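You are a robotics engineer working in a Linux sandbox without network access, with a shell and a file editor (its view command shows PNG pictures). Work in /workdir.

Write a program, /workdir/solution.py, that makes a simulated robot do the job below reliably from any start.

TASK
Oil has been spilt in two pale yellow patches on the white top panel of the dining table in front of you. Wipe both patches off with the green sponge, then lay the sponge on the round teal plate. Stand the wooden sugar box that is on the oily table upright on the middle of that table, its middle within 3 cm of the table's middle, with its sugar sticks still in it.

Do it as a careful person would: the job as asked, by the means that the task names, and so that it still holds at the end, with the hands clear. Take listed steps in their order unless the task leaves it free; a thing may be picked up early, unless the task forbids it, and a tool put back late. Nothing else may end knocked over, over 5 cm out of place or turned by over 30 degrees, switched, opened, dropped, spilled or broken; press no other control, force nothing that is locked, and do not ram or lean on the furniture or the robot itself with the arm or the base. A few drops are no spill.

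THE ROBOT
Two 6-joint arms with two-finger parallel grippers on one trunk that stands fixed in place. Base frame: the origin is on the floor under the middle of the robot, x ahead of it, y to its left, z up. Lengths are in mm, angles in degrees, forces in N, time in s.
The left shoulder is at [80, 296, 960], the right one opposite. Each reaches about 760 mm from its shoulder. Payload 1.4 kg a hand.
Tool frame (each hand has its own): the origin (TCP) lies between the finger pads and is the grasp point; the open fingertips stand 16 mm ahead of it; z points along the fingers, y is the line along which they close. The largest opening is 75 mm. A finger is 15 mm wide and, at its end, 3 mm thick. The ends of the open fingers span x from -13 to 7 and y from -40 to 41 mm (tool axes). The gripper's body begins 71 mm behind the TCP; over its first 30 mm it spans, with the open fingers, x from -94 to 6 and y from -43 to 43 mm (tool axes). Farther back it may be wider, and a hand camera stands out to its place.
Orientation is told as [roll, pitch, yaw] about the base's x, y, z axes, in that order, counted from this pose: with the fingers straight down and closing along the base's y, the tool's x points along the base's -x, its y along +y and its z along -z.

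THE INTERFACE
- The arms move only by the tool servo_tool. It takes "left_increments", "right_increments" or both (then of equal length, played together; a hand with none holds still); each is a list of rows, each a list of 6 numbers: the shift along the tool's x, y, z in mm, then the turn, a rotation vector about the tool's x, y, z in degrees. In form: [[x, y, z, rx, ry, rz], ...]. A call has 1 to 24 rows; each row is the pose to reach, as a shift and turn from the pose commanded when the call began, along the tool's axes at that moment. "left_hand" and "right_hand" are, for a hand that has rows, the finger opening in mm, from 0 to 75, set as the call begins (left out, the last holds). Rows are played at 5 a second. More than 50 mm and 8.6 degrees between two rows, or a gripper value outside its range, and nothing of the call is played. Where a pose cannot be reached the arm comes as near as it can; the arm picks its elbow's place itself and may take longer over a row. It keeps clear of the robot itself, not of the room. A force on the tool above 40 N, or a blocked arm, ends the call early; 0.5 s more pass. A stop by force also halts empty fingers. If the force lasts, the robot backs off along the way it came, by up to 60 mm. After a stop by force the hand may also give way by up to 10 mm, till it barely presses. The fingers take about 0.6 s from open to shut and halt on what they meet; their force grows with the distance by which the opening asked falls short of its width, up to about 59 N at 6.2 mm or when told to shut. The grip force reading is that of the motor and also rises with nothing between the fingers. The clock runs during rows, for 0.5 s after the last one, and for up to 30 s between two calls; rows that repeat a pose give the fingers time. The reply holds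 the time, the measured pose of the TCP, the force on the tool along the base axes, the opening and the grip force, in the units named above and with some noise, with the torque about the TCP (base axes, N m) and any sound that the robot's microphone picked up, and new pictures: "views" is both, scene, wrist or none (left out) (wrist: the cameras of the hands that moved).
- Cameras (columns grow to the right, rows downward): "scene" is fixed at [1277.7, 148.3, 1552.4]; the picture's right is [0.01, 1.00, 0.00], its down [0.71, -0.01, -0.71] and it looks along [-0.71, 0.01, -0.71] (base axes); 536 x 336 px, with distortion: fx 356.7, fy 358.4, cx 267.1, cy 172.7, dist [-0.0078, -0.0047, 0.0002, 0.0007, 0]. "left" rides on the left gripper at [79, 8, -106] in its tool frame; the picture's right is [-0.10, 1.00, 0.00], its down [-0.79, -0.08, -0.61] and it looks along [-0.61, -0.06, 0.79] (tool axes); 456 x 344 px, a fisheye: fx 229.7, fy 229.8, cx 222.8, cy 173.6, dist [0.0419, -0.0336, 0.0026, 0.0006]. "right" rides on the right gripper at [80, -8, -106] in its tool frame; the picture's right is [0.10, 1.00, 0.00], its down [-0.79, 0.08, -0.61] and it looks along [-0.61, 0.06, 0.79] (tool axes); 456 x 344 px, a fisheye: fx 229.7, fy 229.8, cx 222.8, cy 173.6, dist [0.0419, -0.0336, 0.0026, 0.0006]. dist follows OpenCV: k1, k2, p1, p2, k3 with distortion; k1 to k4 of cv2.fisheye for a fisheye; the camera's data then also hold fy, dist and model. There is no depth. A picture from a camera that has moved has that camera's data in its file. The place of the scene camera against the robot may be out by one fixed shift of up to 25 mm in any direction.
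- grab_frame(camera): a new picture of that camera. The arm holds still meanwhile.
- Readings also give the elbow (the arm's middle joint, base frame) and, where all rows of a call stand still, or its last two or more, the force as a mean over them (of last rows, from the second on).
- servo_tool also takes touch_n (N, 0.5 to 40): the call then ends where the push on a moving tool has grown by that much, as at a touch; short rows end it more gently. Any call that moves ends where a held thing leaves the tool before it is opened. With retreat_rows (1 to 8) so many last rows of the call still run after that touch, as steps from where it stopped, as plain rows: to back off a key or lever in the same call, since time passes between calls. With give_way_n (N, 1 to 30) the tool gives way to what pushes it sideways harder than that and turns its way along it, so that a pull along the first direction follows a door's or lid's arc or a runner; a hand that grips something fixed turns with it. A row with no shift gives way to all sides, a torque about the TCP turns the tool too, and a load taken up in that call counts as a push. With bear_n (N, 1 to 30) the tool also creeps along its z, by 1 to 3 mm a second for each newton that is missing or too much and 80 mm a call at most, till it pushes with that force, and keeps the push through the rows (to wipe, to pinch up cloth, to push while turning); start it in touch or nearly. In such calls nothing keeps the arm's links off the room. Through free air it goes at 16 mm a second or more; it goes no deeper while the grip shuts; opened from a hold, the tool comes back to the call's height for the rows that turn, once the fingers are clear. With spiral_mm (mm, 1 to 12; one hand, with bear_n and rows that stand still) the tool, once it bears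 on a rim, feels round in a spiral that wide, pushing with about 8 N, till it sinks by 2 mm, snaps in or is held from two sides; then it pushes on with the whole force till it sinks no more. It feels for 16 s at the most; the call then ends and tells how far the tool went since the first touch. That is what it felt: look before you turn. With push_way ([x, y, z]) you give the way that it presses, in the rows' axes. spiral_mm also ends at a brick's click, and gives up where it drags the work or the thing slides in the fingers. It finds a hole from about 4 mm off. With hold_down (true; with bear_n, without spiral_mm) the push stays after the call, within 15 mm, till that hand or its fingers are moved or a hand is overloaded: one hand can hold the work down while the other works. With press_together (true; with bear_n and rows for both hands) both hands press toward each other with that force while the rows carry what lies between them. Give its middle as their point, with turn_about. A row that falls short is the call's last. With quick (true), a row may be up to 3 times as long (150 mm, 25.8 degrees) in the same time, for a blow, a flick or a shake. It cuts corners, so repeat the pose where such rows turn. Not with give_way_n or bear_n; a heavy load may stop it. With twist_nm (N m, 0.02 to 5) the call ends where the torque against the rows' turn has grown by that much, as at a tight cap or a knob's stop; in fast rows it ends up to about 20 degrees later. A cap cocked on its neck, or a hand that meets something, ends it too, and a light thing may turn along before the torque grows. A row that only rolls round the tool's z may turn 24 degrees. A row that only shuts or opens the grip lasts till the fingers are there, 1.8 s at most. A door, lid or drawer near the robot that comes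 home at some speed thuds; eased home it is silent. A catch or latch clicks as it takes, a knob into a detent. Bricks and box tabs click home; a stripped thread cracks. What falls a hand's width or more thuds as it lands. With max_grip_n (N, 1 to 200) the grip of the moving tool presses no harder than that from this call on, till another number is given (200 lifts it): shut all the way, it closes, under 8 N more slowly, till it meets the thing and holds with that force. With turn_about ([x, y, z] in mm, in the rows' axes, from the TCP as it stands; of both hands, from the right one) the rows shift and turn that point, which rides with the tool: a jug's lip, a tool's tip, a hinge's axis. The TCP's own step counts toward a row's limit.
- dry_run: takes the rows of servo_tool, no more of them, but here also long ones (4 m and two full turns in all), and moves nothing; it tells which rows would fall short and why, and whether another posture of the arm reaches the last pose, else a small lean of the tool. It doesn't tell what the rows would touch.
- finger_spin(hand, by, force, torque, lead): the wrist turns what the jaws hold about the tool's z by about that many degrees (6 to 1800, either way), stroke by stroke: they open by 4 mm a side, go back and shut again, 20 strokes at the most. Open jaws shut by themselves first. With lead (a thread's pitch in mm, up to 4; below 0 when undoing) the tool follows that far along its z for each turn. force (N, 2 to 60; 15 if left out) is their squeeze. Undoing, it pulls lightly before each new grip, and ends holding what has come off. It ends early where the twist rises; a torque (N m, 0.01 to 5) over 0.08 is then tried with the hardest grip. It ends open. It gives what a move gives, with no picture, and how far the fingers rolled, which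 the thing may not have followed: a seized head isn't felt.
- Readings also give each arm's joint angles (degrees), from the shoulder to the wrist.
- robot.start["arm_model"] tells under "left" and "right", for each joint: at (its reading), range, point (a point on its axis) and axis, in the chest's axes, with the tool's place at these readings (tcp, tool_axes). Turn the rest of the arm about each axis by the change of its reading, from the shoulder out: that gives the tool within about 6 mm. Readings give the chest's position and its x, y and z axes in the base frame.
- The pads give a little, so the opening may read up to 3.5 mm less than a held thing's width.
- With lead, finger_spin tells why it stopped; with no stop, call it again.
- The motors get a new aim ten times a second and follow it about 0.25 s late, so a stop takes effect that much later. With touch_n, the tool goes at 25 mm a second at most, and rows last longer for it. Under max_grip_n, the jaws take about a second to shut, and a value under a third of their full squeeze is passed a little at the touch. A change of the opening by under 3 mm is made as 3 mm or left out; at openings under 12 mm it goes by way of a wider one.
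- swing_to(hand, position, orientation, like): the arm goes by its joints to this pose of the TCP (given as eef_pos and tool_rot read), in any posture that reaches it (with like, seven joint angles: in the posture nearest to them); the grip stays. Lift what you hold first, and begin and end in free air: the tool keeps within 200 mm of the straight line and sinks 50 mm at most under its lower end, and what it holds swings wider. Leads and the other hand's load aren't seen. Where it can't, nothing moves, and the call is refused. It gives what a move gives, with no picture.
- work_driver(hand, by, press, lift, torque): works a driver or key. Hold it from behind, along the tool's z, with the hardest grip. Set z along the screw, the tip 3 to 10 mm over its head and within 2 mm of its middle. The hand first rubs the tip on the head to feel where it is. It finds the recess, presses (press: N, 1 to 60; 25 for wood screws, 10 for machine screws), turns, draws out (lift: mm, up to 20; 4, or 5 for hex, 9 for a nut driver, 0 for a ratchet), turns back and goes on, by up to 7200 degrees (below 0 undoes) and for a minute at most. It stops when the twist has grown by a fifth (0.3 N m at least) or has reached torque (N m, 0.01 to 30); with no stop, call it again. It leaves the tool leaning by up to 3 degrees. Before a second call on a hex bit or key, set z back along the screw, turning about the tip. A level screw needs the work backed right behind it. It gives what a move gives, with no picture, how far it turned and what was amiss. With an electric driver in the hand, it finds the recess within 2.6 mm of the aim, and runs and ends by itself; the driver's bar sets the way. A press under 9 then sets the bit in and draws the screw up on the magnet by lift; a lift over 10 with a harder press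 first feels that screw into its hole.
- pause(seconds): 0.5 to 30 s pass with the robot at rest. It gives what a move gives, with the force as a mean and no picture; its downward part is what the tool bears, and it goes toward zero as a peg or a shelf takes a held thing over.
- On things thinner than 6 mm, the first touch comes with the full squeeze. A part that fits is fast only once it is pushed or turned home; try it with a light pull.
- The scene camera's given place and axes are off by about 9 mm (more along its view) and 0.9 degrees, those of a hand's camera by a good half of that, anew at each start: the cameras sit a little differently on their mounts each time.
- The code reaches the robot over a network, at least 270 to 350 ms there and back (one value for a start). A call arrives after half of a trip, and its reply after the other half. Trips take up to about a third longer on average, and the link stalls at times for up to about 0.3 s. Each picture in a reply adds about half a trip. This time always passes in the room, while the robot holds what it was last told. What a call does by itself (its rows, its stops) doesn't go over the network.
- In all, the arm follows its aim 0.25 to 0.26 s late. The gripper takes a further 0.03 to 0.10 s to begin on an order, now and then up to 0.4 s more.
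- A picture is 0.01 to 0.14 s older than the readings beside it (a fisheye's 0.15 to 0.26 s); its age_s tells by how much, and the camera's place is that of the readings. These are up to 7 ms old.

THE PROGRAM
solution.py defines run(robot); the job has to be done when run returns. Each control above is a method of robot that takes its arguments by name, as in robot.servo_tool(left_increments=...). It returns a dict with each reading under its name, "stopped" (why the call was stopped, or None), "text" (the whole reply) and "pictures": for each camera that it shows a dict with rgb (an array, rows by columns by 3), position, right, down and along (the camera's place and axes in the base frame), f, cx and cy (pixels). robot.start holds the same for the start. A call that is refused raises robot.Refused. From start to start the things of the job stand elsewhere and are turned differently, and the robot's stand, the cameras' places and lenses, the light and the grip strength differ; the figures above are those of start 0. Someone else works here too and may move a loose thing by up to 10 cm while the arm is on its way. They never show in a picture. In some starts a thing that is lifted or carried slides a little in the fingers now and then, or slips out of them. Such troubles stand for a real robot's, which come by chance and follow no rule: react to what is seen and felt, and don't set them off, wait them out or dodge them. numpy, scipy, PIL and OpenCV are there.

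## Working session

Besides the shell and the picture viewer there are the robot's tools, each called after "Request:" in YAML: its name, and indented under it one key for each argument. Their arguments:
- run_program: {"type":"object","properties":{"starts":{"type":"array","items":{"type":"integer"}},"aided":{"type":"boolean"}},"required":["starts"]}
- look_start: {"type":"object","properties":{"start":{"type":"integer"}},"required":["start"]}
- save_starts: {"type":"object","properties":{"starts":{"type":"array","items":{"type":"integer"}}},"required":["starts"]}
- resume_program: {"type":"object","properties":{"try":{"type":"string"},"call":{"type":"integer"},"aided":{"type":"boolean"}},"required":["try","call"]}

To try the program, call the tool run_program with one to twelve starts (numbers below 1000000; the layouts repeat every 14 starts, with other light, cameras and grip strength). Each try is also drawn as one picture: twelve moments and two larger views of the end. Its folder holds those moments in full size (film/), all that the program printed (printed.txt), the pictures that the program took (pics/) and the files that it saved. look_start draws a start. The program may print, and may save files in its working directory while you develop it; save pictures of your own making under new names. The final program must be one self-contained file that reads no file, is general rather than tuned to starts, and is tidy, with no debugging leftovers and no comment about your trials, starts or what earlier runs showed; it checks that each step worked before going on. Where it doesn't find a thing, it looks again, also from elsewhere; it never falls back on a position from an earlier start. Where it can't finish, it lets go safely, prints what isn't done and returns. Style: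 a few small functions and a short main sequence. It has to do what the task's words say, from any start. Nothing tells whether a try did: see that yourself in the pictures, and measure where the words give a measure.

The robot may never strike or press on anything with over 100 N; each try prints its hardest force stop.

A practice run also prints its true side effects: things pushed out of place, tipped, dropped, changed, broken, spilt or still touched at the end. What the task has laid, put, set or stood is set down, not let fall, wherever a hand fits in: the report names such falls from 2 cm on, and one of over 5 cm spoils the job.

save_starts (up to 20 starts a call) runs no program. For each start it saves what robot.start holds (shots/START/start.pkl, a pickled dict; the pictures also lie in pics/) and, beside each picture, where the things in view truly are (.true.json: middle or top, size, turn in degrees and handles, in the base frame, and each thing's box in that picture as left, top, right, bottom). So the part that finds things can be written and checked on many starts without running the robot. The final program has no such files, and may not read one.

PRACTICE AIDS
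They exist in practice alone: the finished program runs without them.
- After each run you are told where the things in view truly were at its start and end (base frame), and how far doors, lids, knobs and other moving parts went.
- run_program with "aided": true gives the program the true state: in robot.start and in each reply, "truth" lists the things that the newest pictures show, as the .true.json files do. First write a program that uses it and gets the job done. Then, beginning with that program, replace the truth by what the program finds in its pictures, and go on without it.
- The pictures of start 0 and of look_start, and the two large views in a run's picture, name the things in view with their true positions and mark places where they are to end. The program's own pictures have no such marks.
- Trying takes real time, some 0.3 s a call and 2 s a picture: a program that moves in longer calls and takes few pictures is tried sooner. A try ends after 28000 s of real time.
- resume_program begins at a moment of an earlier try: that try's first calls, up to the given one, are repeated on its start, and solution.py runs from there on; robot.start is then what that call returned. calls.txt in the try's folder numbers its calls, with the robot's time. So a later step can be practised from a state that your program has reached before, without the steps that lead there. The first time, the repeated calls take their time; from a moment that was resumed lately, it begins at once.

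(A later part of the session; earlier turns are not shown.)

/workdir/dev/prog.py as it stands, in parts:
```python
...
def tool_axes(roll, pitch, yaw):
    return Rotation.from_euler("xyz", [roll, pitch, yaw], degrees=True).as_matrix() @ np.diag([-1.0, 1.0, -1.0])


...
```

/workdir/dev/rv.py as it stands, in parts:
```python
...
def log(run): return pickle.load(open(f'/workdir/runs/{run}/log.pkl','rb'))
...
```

```bash
cd /workdir; sed -n 165,200p runs/017_start67/printed.txt | cut -c1-200; cat dev/resid.py
```

```text
  112 t205.7 l n1 [604.9 224.6 804.4] [0.0, -44.2, -1.4] F[-5.2, -0.3, 1.4] gap 38.7 0.0N 38  
  113 t207.2 l n3 [606.9 225.  794.9] [0.0, -44.4, -1.3] F[-3.2, -0.6, 1.4] gap 38.7 0.1N 38  
  114 t209.8 l n8 [608.1 224.  795.5] [-0.8, -44.6, -0.5] F[-3.0, -0.5, 2.3] gap 5.5 59.0N 0 {'max_grip_n': 200} 
  115 t211.1 l n2 [607.  224.3 799. ] [-0.2, -43.9, -1.2] F[0.6, 0.2, -1.4] gap 5.5 59.1N   
  116 t212.4 l n2 [605.4 224.5 801.8] [0.1, -42.8, -1.6] F[-4.5, 1.1, -1.5] gap 5.5 58.6N   
  117 t213.7 l n2 [604.4 224.6 804.2] [0.8, -42.7, -2.4] F[8.9, -1.9, -3.2] gap 5.5 58.6N   
  118 t214.9 l n1 [603.6 225.6 805.2] [1.0, -42.7, -2.5] F[11.1, -1.3, -5.2] gap 5.5 58.9N   
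STOPPED stopped in row 8 (left hand): the held thing left the tool; the commanded pose is now the measured one clock: 217.7
left_eef_pos: [637.0, 113.0, 848.4]
left_tool_rot: [-1.5, -47.7, 0.5]
left_contact_force: [1.2, 0.2, 0.6]
left_ft_torque: [-0.03, 0.01, -0.03]
left_finger_gap: 0.0
left_grip_force: 45.5
left_joint angles: [20.8, 51.0, 0.0, 71.7, 11.2, 104.2, 14.6]
left_elbow: [271.0, 219.9, 1126.2]
right_eef_pos: [289.1, -397.9, 982.4]
right_tool_rot: [0.6, -0.9, -0.1]
right_contact_force: [-0.6, 0.7, 0.1]
right_ft_torque: [-0.02, -0.04, -0.01]
right_finger_gap: 75.0
right_grip_force: 0.0
right_joint angles: [-20.2, 3.3, 0.0, 100.5, 75.6, 89.2, -20.1]
right_elbow: [93.0, -311.9, 1223.9]
left joints allow a turn about the tool's z of: [130.0, -100.0]
chest position: [-0.1, 0.1, 960.0]
chest axes: [[1.0, 0.0, 0.0], [0.0, 1.0, 0.0], [0.0, 0.0, 1.0]]
stopped in row 8 (left hand): the held thing left the tool; the commanded pose is now the measured one
  120 t220.6 l n9 [601.7 122.8 838.3] [-1.4, -47.7, 0.5] F[0.3, 0.0, -0.2] gap 0.0 45.0N   
Setback: the box slipped out of the fingers
## let_go
  121 t223.0 l n6 [601.8 122.9 838.2] [-1.4, -47.7, 0.5] F[-0.1, -0.8, 0.4] gap 38.1 0.1N 38  
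  122 t225.5 l n8 [580.9 126.2 892.4] [0.7, -42.8, -0.8] F[-1.3, 0.2, -3.6] gap 38.1 0.0N   
  123 t227.0 l n3 [580.3 124.9 968.6] [-0.2, -44.4, 0.0] F[-2.1, 1.5, -3.5] gap 75.0 0.1N 75  
  124 t230.0 l n11 [254.8 406.6 973.5] [-0.3, -0.9, 0.4] F[4.5, 1.7, 2.1] gap 75.0 0.1N 75  
## box_centred
from rv import *
import sys,re
ims=[]
for run in sys.argv[1:]:
    run=run.rstrip('/').split('/')[-1]; L=log(run); tb=table_of(run)
    txt=open(f'/workdir/runs/{run}/printed.txt').read()
    i=int(re.findall(r'\[(\d+)\] scene',txt[:txt.index('## oil_gone -> True')])[-1])
    v=wrist(L,i,tb); side=[c for c in L[i][2]['pictures'] if c!='scene'][0]
    r,g,b=v.against_top(); X,Y=np.meshgrid(np.arange(-230,80,1.),np.arange(-200,30,1.),indexing='ij')
    uv=project(L[i][2]['pictures'][side],np.dstack([X+tb[0],Y+tb[1],X*0+750]),v.axes,v.eye).astype(np.float32)
    y=np.clip(128+(g-b)*1200,0,255).astype(np.uint8)
    a=cv2.remap(v.raw,uv[...,0],uv[...,1],cv2.INTER_CUBIC); c=cv2.cvtColor(cv2.remap(y,uv[...,0],uv[...,1],cv2.INTER_LINEAR),cv2.COLOR_GRAY2BGR)
    for im in (a,c):
        for p in ((-160,-62),(-8,-110)): cv2.circle(im,(p[1]+200,p[0]+230),45,(0,0,255),1)
    cv2.putText(a,run,(5,20),0,0.6,(0,0,255),2); ims.append(np.hstack([a,c]))
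tile(ims,'/workdir/dev/z.png',4)
```

View /workdir/dev/z.png

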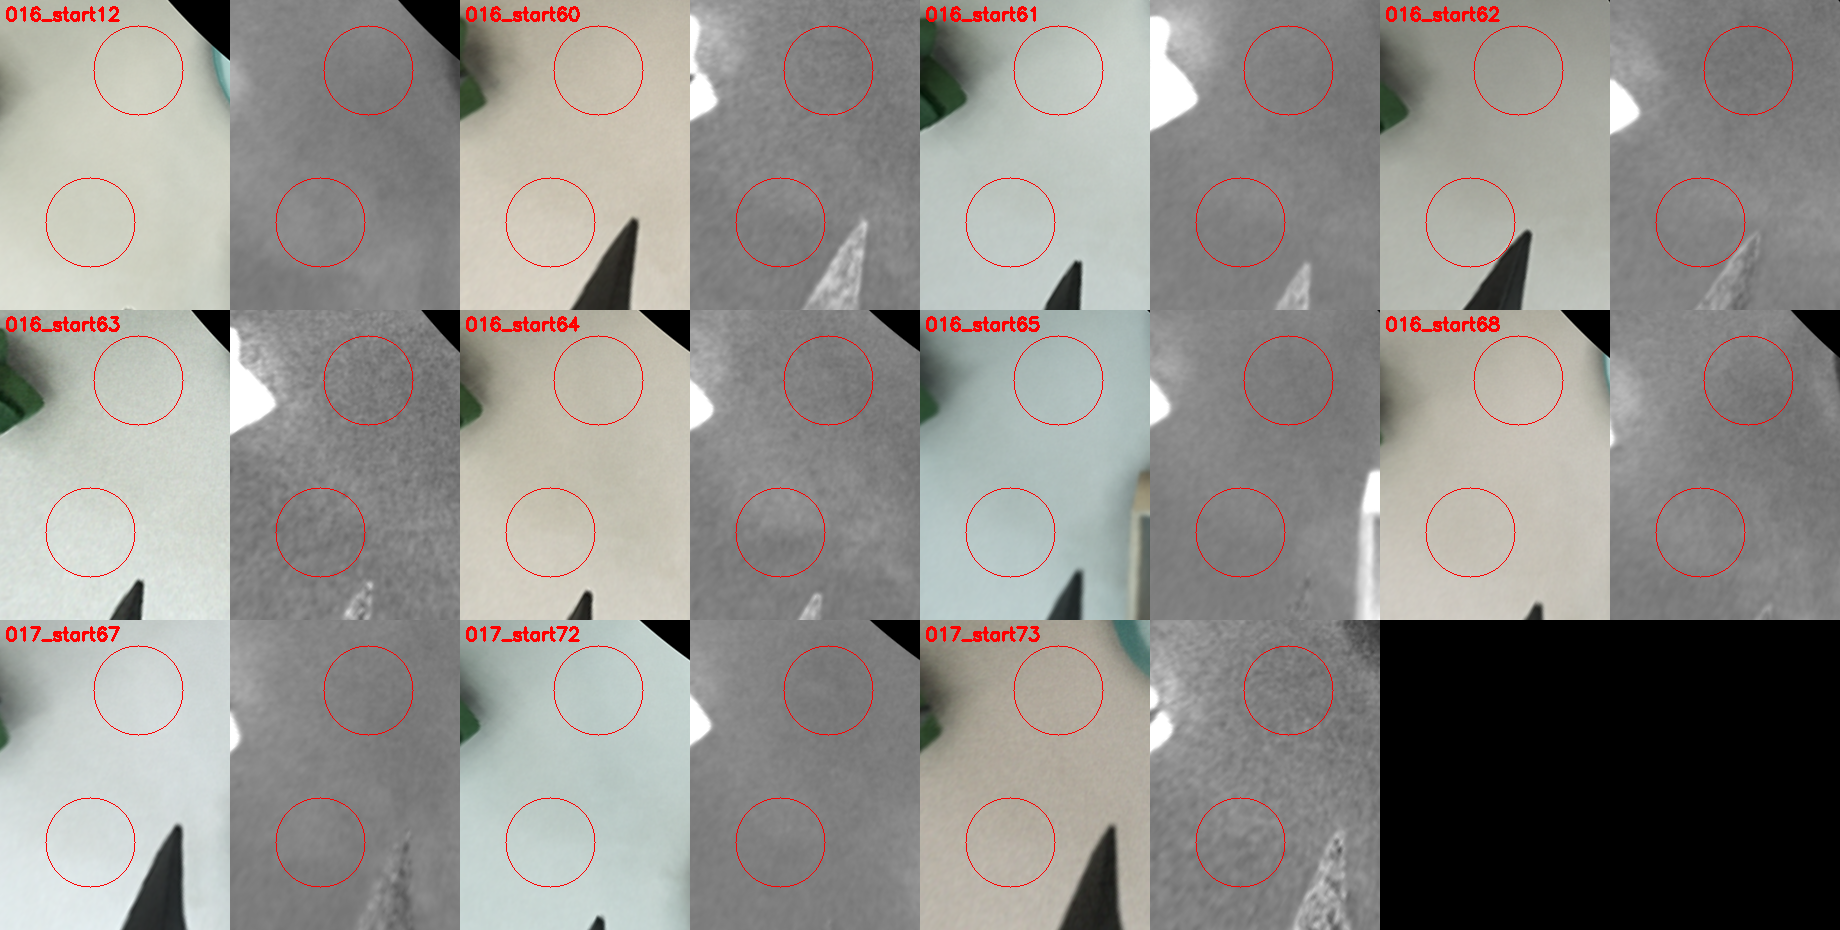

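```bash
cd /workdir/dev; cat > t_wind.py <<'EOF'
from rv import *
import sys
np.set_printoptions(suppress=True,linewidth=200)
for run in sys.argv[1:]:
    run=run.rstrip('/').split('/')[-1]; L=log(run)
    for s in ('left','right'):
        prev=L[0][2]; lag=np.zeros(3); held=False; out=[]
        for i,(n,k,r) in enumerate(L[1:],1):
            if s+'_eef_pos' not in r: continue
            rows=k.get(s+'_increments')
            if rows is not None:
                R=prog.tool_axes(*prev[s+'_tool_rot']); d=R@np.array(rows[-1][:3]); m=np.array(r[s+'_eef_pos'])-prev[s+'_eef_pos']
                if 'max_grip_n' in k: held=True; first=True; lag0=lag.copy()
                elif k.get(s+'_hand',0)>30: held=False
                if held and np.hypot(*d[:2])>70 and first:
                    out.append(f"{i} {'box' if r[s+'_finger_gap']<10 else 'spg'} lag at grip {lag0.round()} before {lag.round()} after {(lag+d-m).round()} over {(m-d)[2]:.0f}"); first=False
                lag=lag+d-m
                if 'bear_n' in k or r.get('stopped'): lag=lag*np.nan
            prev=r
        for o in out: print(run,s,o)
EOF
python t_wind.py ../runs/01[267]*
```

```text
012_start2 left 89 spg lag at grip [ -1.   1. -11.] before [ 1. -4.  3.] after [ 1. -0.  1.] over 1
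012_start2 left 115 box lag at grip [nan nan nan] before [nan nan nan] after [nan nan nan] over -5
012_start2 right 18 spg lag at grip [ 2. -2. -3.] before [3. 1. 9.] after [ 0. -2. -7.] over 17
012_start4 left 93 box lag at grip [ 2.  0. -7.] before [16. -5. 22.] after [11. -7. 18.] over 3
012_start4 right 18 spg lag at grip [ 3.  1. -2.] before [4. 1. 6.] after [ 0. -1. -7.] over 14
012_start5 left 91 box lag at grip [ 2.  1. -6.] before [13. -3. 15.] after [ 8. -4.  2.] over 13
012_start5 right 18 spg lag at grip [ 2.  0. -1.] before [ 5. -0.  6.] after [ 0.  1. -8.] over 13
012_start6 left 90 box lag at grip [ 3.  1. -8.] before [12. -1.  8.] after [ 6. -3. -1.] over 9
012_start6 right 18 spg lag at grip [-1. -1. -5.] before [5. 0. 5.] after [ 1. -1. -7.] over 11
012_start7 left 92 box lag at grip [ 5.  3. -4.] before [17.  0. 24.] after [14. -5. 23.] over 1
012_start7 right 17 spg lag at grip [ 3. -1. -1.] before [4. 2. 6.] after [ 1. -1. -7.] over 13
012_start8 left 92 box lag at grip [ 1.  0. -7.] before [10. -1. 18.] after [ 8. -5. 16.] over 2
012_start8 right 17 spg lag at grip [-1. -3. -5.] before [4. 1. 7.] after [ 0. -2. -9.] over 16
016_start12 left 91 box lag at grip [ -1.   3. -41.] before [  4.   1. -25.] after [  2.  -1. -35.] over 10
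016_start12 right 18 spg lag at grip [ 1.  0. -3.] before [3. 1. 6.] after [ 0. -1. -6.] over 13
016_start60 left 94 box lag at grip [ 1.  1. -7.] before [16. -2. 22.] after [12. -8. 23.] over -1
016_start60 right 17 spg lag at grip [3. 2. 0.] before [3. 1. 6.] after [ 1. -0. -6.] over 12
016_start61 left 95 box lag at grip [ 4.  3. -7.] before [12.  1. 16.] after [ 9. -3. -0.] over 16
016_start61 right 18 spg lag at grip [ 3.  0. -3.] before [5. 2. 7.] after [ 1.  1. -8.] over 15
016_start62 left 94 box lag at grip [ 4.  2. -7.] before [12. -2. 11.] after [ 7. -2. -5.] over 16
016_start62 right 17 spg lag at grip [-0. -1. -4.] before [5. 1. 5.] after [-0. -1. -8.] over 13
016_start63 left 98 box lag at grip [ 2.  4. -9.] before [15. -0. 18.] after [ 7. -4. 16.] over 1
016_start63 right 19 spg lag at grip [-2. -2. -4.] before [4. 2. 6.] after [-0. -1. -9.] over 14
016_start64 left 96 box lag at grip [ 2.  1. -9.] before [ 9. -1. 16.] after [ 3. -1.  6.] over 10
016_start64 right 18 spg lag at grip [ 2. -0. -2.] before [4. 3. 7.] after [-0. -2. -7.] over 14
016_start65 left 92 box lag at grip [-2.  2. -9.] before [10. -3. 18.] after [ 8. -4.  4.] over 14
016_start65 right 17 spg lag at grip [ 0. -0. -3.] before [3. 1. 6.] after [ 1.  1. -6.] over 12
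016_start68 left 88 box lag at grip [  0.   2. -30.] before [ 9. -0. -1.] after [  6.  -4. -19.] over 17
016_start68 right 17 spg lag at grip [ 3.  1. -2.] before [4. 2. 7.] after [ 1. -2. -8.] over 14
017_start67 left 88 spg lag at grip [ 2.  1. -8.] before [ 3. -1.  5.] after [ 1. -0.  4.] over 0
017_start67 left 119 box lag at grip [nan nan nan] before [nan nan nan] after [nan nan nan] over 29
017_start67 right 18 spg lag at grip [ 0. -3. -5.] before [3. 2. 7.] after [ 1. -3. -8.] over 15
017_start72 left 89 spg lag at grip [ 3.  3. -8.] before [ 4. -1.  5.] after [3. 1. 4.] over 1
017_start72 left 117 box lag at grip [nan nan nan] before [nan nan nan] after [nan nan nan] over -2
017_start72 right 18 spg lag at grip [ 3.  1. -1.] before [4. 3. 9.] after [-1. -3. -9.] over 18
017_start73 left 94 box lag at grip [ 3. -2. -8.] before [15. -2. 21.] after [11. -5.  6.] over 14
017_start73 right 18 spg lag at grip [ 3.  1. -2.] before [4. 1. 8.] after [ 0. -0. -8.] over 15
```

```bash
cd /workdir; cp dev/prog.py solution.py; python -m pyflakes solution.py 2>&1 | head; awk 'length>120{print FILENAME": "FNR}' solution.py; wc -l solution.py; python -c "import solution"; rm -rf __pycache__
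```

```text
python3.13: No module named pyflakes
689 solution.py
```

Request:
run_program:
  starts: [140,141,142,143,144,145,146,147,148,149,150,151]

```text
start 140: the program ran to its end; ended at 289 s after 169 calls; force stops 0; side effects: none; picture: runs/018_start140/film.png
truly, at the start (base frame, mm): sponge middle [334.0, -64.0, 766.0]; teal plate middle [377.0, 308.0, 758.0], turned 15.0 degrees; wooden sugar box middle [615.0, 223.0, 777.0], turned 0.0 degrees; first dining table top [605.0, 90.0, 750.0], turned 0.0 degrees; sugar stick middle [615.0, 198.0, 759.0], turned 0.0 degrees; sugar stick middle [615.0, 223.0, 759.0], turned 0.0 degrees; sugar stick middle [615.0, 248.0, 759.0], turned 0.0 degrees
truly, at the end (base frame, mm): sponge middle [371.0, 303.0, 772.0]; teal plate middle [377.0, 308.0, 758.0], turned 15.0 degrees; wooden sugar box middle [604.0, 95.0, 777.0], turned -1.0 degrees; first dining table top [605.0, 90.0, 750.0], turned 0.0 degrees
Setback: the fingers do not get down round the sponge
Setback: the fingers do not get down round the sponge

start 141: the program ran to its end; ended at 177 s after 101 calls; force stops 0; side effects: none; picture: runs/018_start141/film.png
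truly, at the start (base frame, mm): sponge middle [450.0, -150.0, 766.0]; teal plate middle [355.0, 168.0, 758.0], turned 19.0 degrees; wooden sugar box middle [606.0, 164.0, 777.0], turned 0.0 degrees; first dining table top [605.0, 40.0, 750.0], turned 0.0 degrees; sugar stick middle [606.0, 139.0, 759.0], turned 0.0 degrees; sugar stick middle [606.0, 164.0, 759.0], turned 0.0 degrees; sugar stick middle [606.0, 189.0, 759.0], turned 0.0 degrees
truly, at the end (base frame, mm): sponge middle [358.0, 167.0, 772.0]; teal plate middle [355.0, 168.0, 758.0], turned 19.0 degrees; wooden sugar box middle [597.0, 43.0, 777.0], turned -1.0 degrees; first dining table top [605.0, 40.0, 750.0], turned 0.0 degrees

start 142: the program ran to its end; ended at 215 s after 123 calls; force stops 0; side effects: none; picture: runs/018_start142/film.png
truly, at the start (base frame, mm): sponge middle [459.0, -67.0, 766.0]; teal plate middle [375.0, 323.0, 758.0], turned 72.0 degrees; wooden sugar box middle [712.0, 183.0, 777.0], turned 0.0 degrees; first dining table top [605.0, 90.0, 750.0], turned 0.0 degrees; sugar stick middle [712.0, 208.0, 759.0], turned 0.0 degrees
truly, at the end (base frame, mm): sponge middle [373.0, 314.0, 772.0]; teal plate middle [375.0, 323.0, 758.0], turned 72.0 degrees; wooden sugar box middle [610.0, 92.0, 777.0], turned -2.0 degrees; first dining table top [605.0, 90.0, 750.0], turned 0.0 degrees

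start 143: the program ran to its end; ended at 193 s after 106 calls; force stops 0; side effects: none; picture: runs/018_start143/film.png
truly, at the start (base frame, mm): sponge middle [500.0, -150.0, 766.0]; teal plate middle [406.0, 141.0, 758.0], turned -93.0 degrees; wooden sugar box middle [679.0, 273.0, 777.0], turned 0.0 degrees; first dining table top [655.0, 40.0, 750.0], turned 0.0 degrees
truly, at the end (base frame, mm): sponge middle [412.0, 148.0, 772.0]; teal plate middle [406.0, 141.0, 758.0], turned -94.0 degrees; wooden sugar box middle [651.0, 34.0, 777.0], turned 1.0 degrees; first dining table top [655.0, 40.0, 750.0], turned 0.0 degrees

start 144: the program ran to its end; ended at 184 s after 105 calls; force stops 0; side effects: none; picture: runs/018_start144/film.png
truly, at the start (base frame, mm): sponge middle [450.0, -200.0, 766.0]; teal plate middle [409.0, 221.0, 758.0], turned 46.0 degrees; wooden sugar box middle [680.0, 141.0, 777.0], turned 0.0 degrees; first dining table top [605.0, -10.0, 750.0], turned 0.0 degrees; sugar stick middle [680.0, 116.0, 759.0], turned 0.0 degrees; sugar stick middle [680.0, 141.0, 759.0], turned 0.0 degrees; sugar stick middle [680.0, 166.0, 759.0], turned 0.0 degrees
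truly, at the end (base frame, mm): sponge middle [407.0, 222.0, 772.0]; teal plate middle [409.0, 221.0, 758.0], turned 46.0 degrees; wooden sugar box middle [606.0, -11.0, 777.0], turned 3.0 degrees; first dining table top [605.0, -10.0, 750.0], turned 0.0 degrees

start 145: the program ran to its end; ended at 189 s after 107 calls; force stops 0; side effects: none; picture: runs/018_start145/film.png
truly, at the start (base frame, mm): sponge middle [450.0, -150.0, 766.0]; teal plate middle [359.0, 164.0, 758.0], turned -178.0 degrees; wooden sugar box middle [599.0, 187.0, 777.0], turned 0.0 degrees; first dining table top [605.0, 40.0, 750.0], turned 0.0 degrees; sugar stick middle [599.0, 162.0, 759.0], turned 0.0 degrees; sugar stick middle [599.0, 187.0, 759.0], turned 0.0 degrees; sugar stick middle [599.0, 212.0, 759.0], turned 0.0 degrees
truly, at the end (base frame, mm): sponge middle [362.0, 157.0, 772.0]; teal plate middle [359.0, 164.0, 758.0], turned -178.0 degrees; wooden sugar box middle [597.0, 39.0, 777.0], turned 2.0 degrees; first dining table top [605.0, 40.0, 750.0], turned 0.0 degrees

start 146: the program ran to its end; ended at 179 s after 101 calls; force stops 0; side effects: none; picture: runs/018_start146/film.png
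truly, at the start (base frame, mm): sponge middle [400.0, -200.0, 766.0]; teal plate middle [313.0, 165.0, 758.0], turned 66.0 degrees; wooden sugar box middle [537.0, 142.0, 777.0], turned 0.0 degrees; first dining table top [555.0, -10.0, 750.0], turned 0.0 degrees; sugar stick middle [537.0, 167.0, 759.0], turned 0.0 degrees; sugar stick middle [537.0, 142.0, 759.0], turned 0.0 degrees; sugar stick middle [537.0, 117.0, 759.0], turned 0.0 degrees
truly, at the end (base frame, mm): sponge middle [318.0, 152.0, 772.0]; teal plate middle [313.0, 165.0, 758.0], turned 66.0 degrees; wooden sugar box middle [556.0, -10.0, 777.0], turned -7.0 degrees; first dining table top [555.0, -10.0, 750.0], turned 0.0 degrees

start 147: the program ran to its end; ended at 188 s after 105 calls; force stops 0; side effects: none; picture: runs/018_start147/film.png
truly, at the start (base frame, mm): sponge middle [400.0, -150.0, 766.0]; teal plate middle [358.0, 162.0, 758.0], turned 86.0 degrees; wooden sugar box middle [659.0, 166.0, 777.0], turned 0.0 degrees; first dining table top [555.0, 40.0, 750.0], turned 0.0 degrees; sugar stick middle [659.0, 141.0, 759.0], turned 0.0 degrees; sugar stick middle [659.0, 166.0, 759.0], turned 0.0 degrees; sugar stick middle [659.0, 191.0, 759.0], turned 0.0 degrees
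truly, at the end (base frame, mm): sponge middle [362.0, 159.0, 772.0]; teal plate middle [358.0, 162.0, 758.0], turned 86.0 degrees; wooden sugar box middle [550.0, 41.0, 777.0], turned -1.0 degrees; first dining table top [555.0, 40.0, 750.0], turned 0.0 degrees

start 148: the program ran to its end; ended at 193 s after 107 calls; force stops 0; side effects: none; picture: runs/018_start148/film.png
truly, at the start (base frame, mm): sponge middle [450.0, -100.0, 766.0]; teal plate middle [371.0, 236.0, 758.0], turned 155.0 degrees; wooden sugar box middle [661.0, 245.0, 777.0], turned 0.0 degrees; first dining table top [605.0, 90.0, 750.0], turned 0.0 degrees; sugar stick middle [661.0, 245.0, 759.0], turned 0.0 degrees; sugar stick middle [661.0, 220.0, 759.0], turned 0.0 degrees; sugar stick middle [661.0, 270.0, 759.0], turned 0.0 degrees
truly, at the end (base frame, mm): sponge middle [376.0, 239.0, 772.0]; teal plate middle [371.0, 236.0, 758.0], turned 155.0 degrees; wooden sugar box middle [604.0, 86.0, 777.0], turned -1.0 degrees; first dining table top [605.0, 90.0, 750.0], turned 0.0 degrees

start 149: the program ran to its end; ended at 191 s after 111 calls; force stops 0; side effects: none; picture: runs/018_start149/film.png
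truly, at the start (base frame, mm): sponge middle [450.0, -150.0, 766.0]; teal plate middle [374.0, 184.0, 758.0], turned -111.0 degrees; wooden sugar box middle [618.0, 128.0, 777.0], turned 0.0 degrees; first dining table top [605.0, 40.0, 750.0], turned 0.0 degrees; sugar stick middle [618.0, 153.0, 759.0], turned 0.0 degrees; sugar stick middle [618.0, 128.0, 759.0], turned 0.0 degrees; sugar stick middle [618.0, 103.0, 759.0], turned 0.0 degrees
truly, at the end (base frame, mm): sponge middle [374.0, 183.0, 772.0]; teal plate middle [374.0, 184.0, 758.0], turned -111.0 degrees; wooden sugar box middle [601.0, 41.0, 777.0], turned 3.0 degrees; first dining table top [605.0, 40.0, 750.0], turned 0.0 degrees

start 150: the program ran to its end; ended at 227 s after 126 calls; force stops 0; side effects: none; picture: runs/018_start150/film.png
truly, at the start (base frame, mm): sponge middle [450.0, -150.0, 766.0]; teal plate middle [345.0, 287.0, 758.0], turned -107.0 degrees; wooden sugar box middle [626.0, 212.0, 777.0], turned 0.0 degrees; first dining table top [605.0, 40.0, 750.0], turned 0.0 degrees; sugar stick middle [626.0, 187.0, 759.0], turned 0.0 degrees; sugar stick middle [626.0, 212.0, 759.0], turned 0.0 degrees; sugar stick middle [626.0, 237.0, 759.0], turned 0.0 degrees
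truly, at the end (base frame, mm): sponge middle [347.0, 286.0, 772.0]; teal plate middle [345.0, 287.0, 758.0], turned -107.0 degrees; wooden sugar box middle [606.0, 37.0, 777.0], turned 0.0 degrees; first dining table top [605.0, 40.0, 750.0], turned 0.0 degrees

start 151: the program ran to its end; ended at 629 s after 311 calls; force stops 0; side effects: spare sponge on the floor; spare sponge was dropped, not set down; picture: runs/018_start151/film.png
truly, at the start (base frame, mm): sponge middle [388.0, -77.0, 766.0]; teal plate middle [395.0, 261.0, 758.0], turned -14.0 degrees; wooden sugar box middle [674.0, 167.0, 777.0], turned 0.0 degrees; first dining table top [655.0, 40.0, 750.0], turned 0.0 degrees; sugar stick middle [674.0, 192.0, 759.0], turned 0.0 degrees; sugar stick middle [674.0, 167.0, 759.0], turned 0.0 degrees; sugar stick middle [674.0, 142.0, 759.0], turned 0.0 degrees
truly, at the end (base frame, mm): teal plate middle [395.0, 261.0, 758.0], turned -14.0 degrees; wooden sugar box middle [659.0, -5.0, 777.0], turned 0.0 degrees; first dining table top [655.0, 40.0, 750.0], turned 0.0 degrees
Setback: the sponge is nowhere to be seen
Setback: the sponge is nowhere to be seen
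Setback: the sponge is nowhere to be seen
Setback: the sponge is nowhere to be seen
Setback: the sponge is nowhere to be seen
Setback: the sponge is nowhere to be seen
Setback: the sponge is nowhere to be seen
Not done: wipe the oil off
Not done: lay the sponge on the plate
```

```bash
cd /workdir; ls; ls runs | tail -30; ls runs/018_start151 runs/018_start151/pics | head -80; cat runs/018_start151/printed.txt; cat runs/018_start151/calls.txt | head -100
```

```text
dev
pics
runs
shots
solution.py
start0
015_start3
015_start4
015_start5
015_start6
015_start7
015_start8
015_start9
016_start12
016_start60
016_start61
016_start62
016_start63
016_start64
016_start65
016_start68
017_start67
017_start72
017_start73
018_start140
018_start141
018_start142
018_start143
018_start144
018_start145
018_start146
018_start147
018_start148
018_start149
018_start150
018_start151
runs/018_start151:
calls.txt
film
film.png
pics
printed.txt
solution.py

runs/018_start151/pics:
000_left.json
000_left.png
000_right.json
000_right.png
000_scene.json
000_scene.png
001_scene.json
001_scene.png
002_scene.json
002_scene.png
006_right.json
006_right.png
006_scene.json
006_scene.png
007_scene.json
007_scene.png
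009_right.json
009_right.png
009_scene.json
009_scene.png
011_right.json
011_right.png
011_scene.json
011_scene.png
035_scene.json
035_scene.png
037_right.json
037_right.png
037_scene.json
037_scene.png
038_scene.json
038_scene.png
040_right.json
040_right.png
040_scene.json
040_scene.png
042_right.json
042_right.png
042_scene.json
042_scene.png
065_scene.json
065_scene.png
067_right.json
067_right.png
067_scene.json
067_scene.png
068_scene.json
068_scene.png
070_right.json
070_right.png
070_scene.json
070_scene.png
072_right.json
072_right.png
072_scene.json
072_scene.png
095_scene.json
095_scene.png
097_right.json
097_right.png
097_scene.json
097_scene.png
098_scene.json
098_scene.png
100_right.json
100_right.png
100_scene.json
100_scene.png
102_right.json
102_right.png
102_scene.json
Setback: the sponge is nowhere to be seen
Setback: the sponge is nowhere to be seen
Setback: the sponge is nowhere to be seen
Setback: the sponge is nowhere to be seen
Setback: the sponge is nowhere to be seen
Setback: the sponge is nowhere to be seen
Setback: the sponge is nowhere to be seen
Not done: wipe the oil off
Not done: lay the sponge on the plate
1 0.3 s grab_frame
2 1.6 s grab_frame
3 4.2 s servo_tool
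4 6.6 s servo_tool
5 7.8 s servo_tool
6 9.2 s grab_frame
7 11.1 s servo_tool
8 12.2 s servo_tool
9 15.1 s servo_tool
10 16.1 s servo_tool
11 18.4 s servo_tool
12 19.5 s servo_tool
13 20.6 s servo_tool
14 21.9 s servo_tool
15 23.5 s servo_tool
16 24.7 s servo_tool
17 25.9 s servo_tool
18 31.8 s servo_tool
19 33.8 s servo_tool
20 35.0 s servo_tool
21 36.9 s servo_tool
22 38.0 s servo_tool
23 39.4 s servo_tool
24 42.3 s servo_tool
25 44.6 s servo_tool
26 47.1 s servo_tool
27 48.7 s servo_tool
28 51.9 s servo_tool
29 52.3 s grab_frame
30 56.3 s servo_tool
31 57.3 s servo_tool
32 58.8 s grab_frame
33 60.6 s servo_tool
34 61.7 s servo_tool
35 65.0 s servo_tool
36 66.2 s servo_tool
37 68.9 s servo_tool
38 70.0 s servo_tool
39 71.0 s servo_tool
40 72.1 s servo_tool
41 73.4 s servo_tool
42 75.1 s servo_tool
43 76.6 s servo_tool
44 82.4 s servo_tool
45 83.9 s servo_tool
46 85.8 s servo_tool
47 86.9 s servo_tool
48 88.3 s servo_tool
49 91.3 s servo_tool
50 93.5 s servo_tool
51 96.0 s servo_tool
52 97.5 s servo_tool
53 100.5 s servo_tool
54 100.9 s grab_frame
55 105.0 s servo_tool
56 106.1 s servo_tool
57 107.6 s grab_frame
58 109.5 s servo_tool
59 110.6 s servo_tool
60 114.0 s servo_tool
61 115.2 s servo_tool
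62 117.7 s servo_tool
63 119.0 s servo_tool
64 120.2 s servo_tool
65 121.9 s servo_tool
66 123.3 s servo_tool
67 124.5 s servo_tool
68 125.7 s servo_tool
69 127.1 s servo_tool
70 128.2 s servo_tool
71 134.6 s servo_tool
72 136.3 s servo_tool
73 137.3 s servo_tool
74 138.8 s servo_tool
75 141.8 s servo_tool
76 144.2 s servo_tool
77 146.6 s servo_tool
78 148.1 s servo_tool
79 151.2 s servo_tool
80 151.8 s grab_frame
81 156.0 s servo_tool
82 157.2 s servo_tool
83 158.7 s grab_frame
84 160.6 s servo_tool
85 161.7 s servo_tool
86 165.8 s servo_tool
87 166.9 s servo_tool
88 169.5 s servo_tool
89 170.6 s servo_tool
90 171.9 s servo_tool
91 173.6 s servo_tool
92 175.1 s servo_tool
93 181.1 s servo_tool
94 182.6 s servo_tool
95 184.0 s servo_tool
96 185.6 s servo_tool
97 186.7 s servo_tool
98 187.8 s servo_tool
99 189.3 s servo_tool
100 192.2 s servo_tool
```

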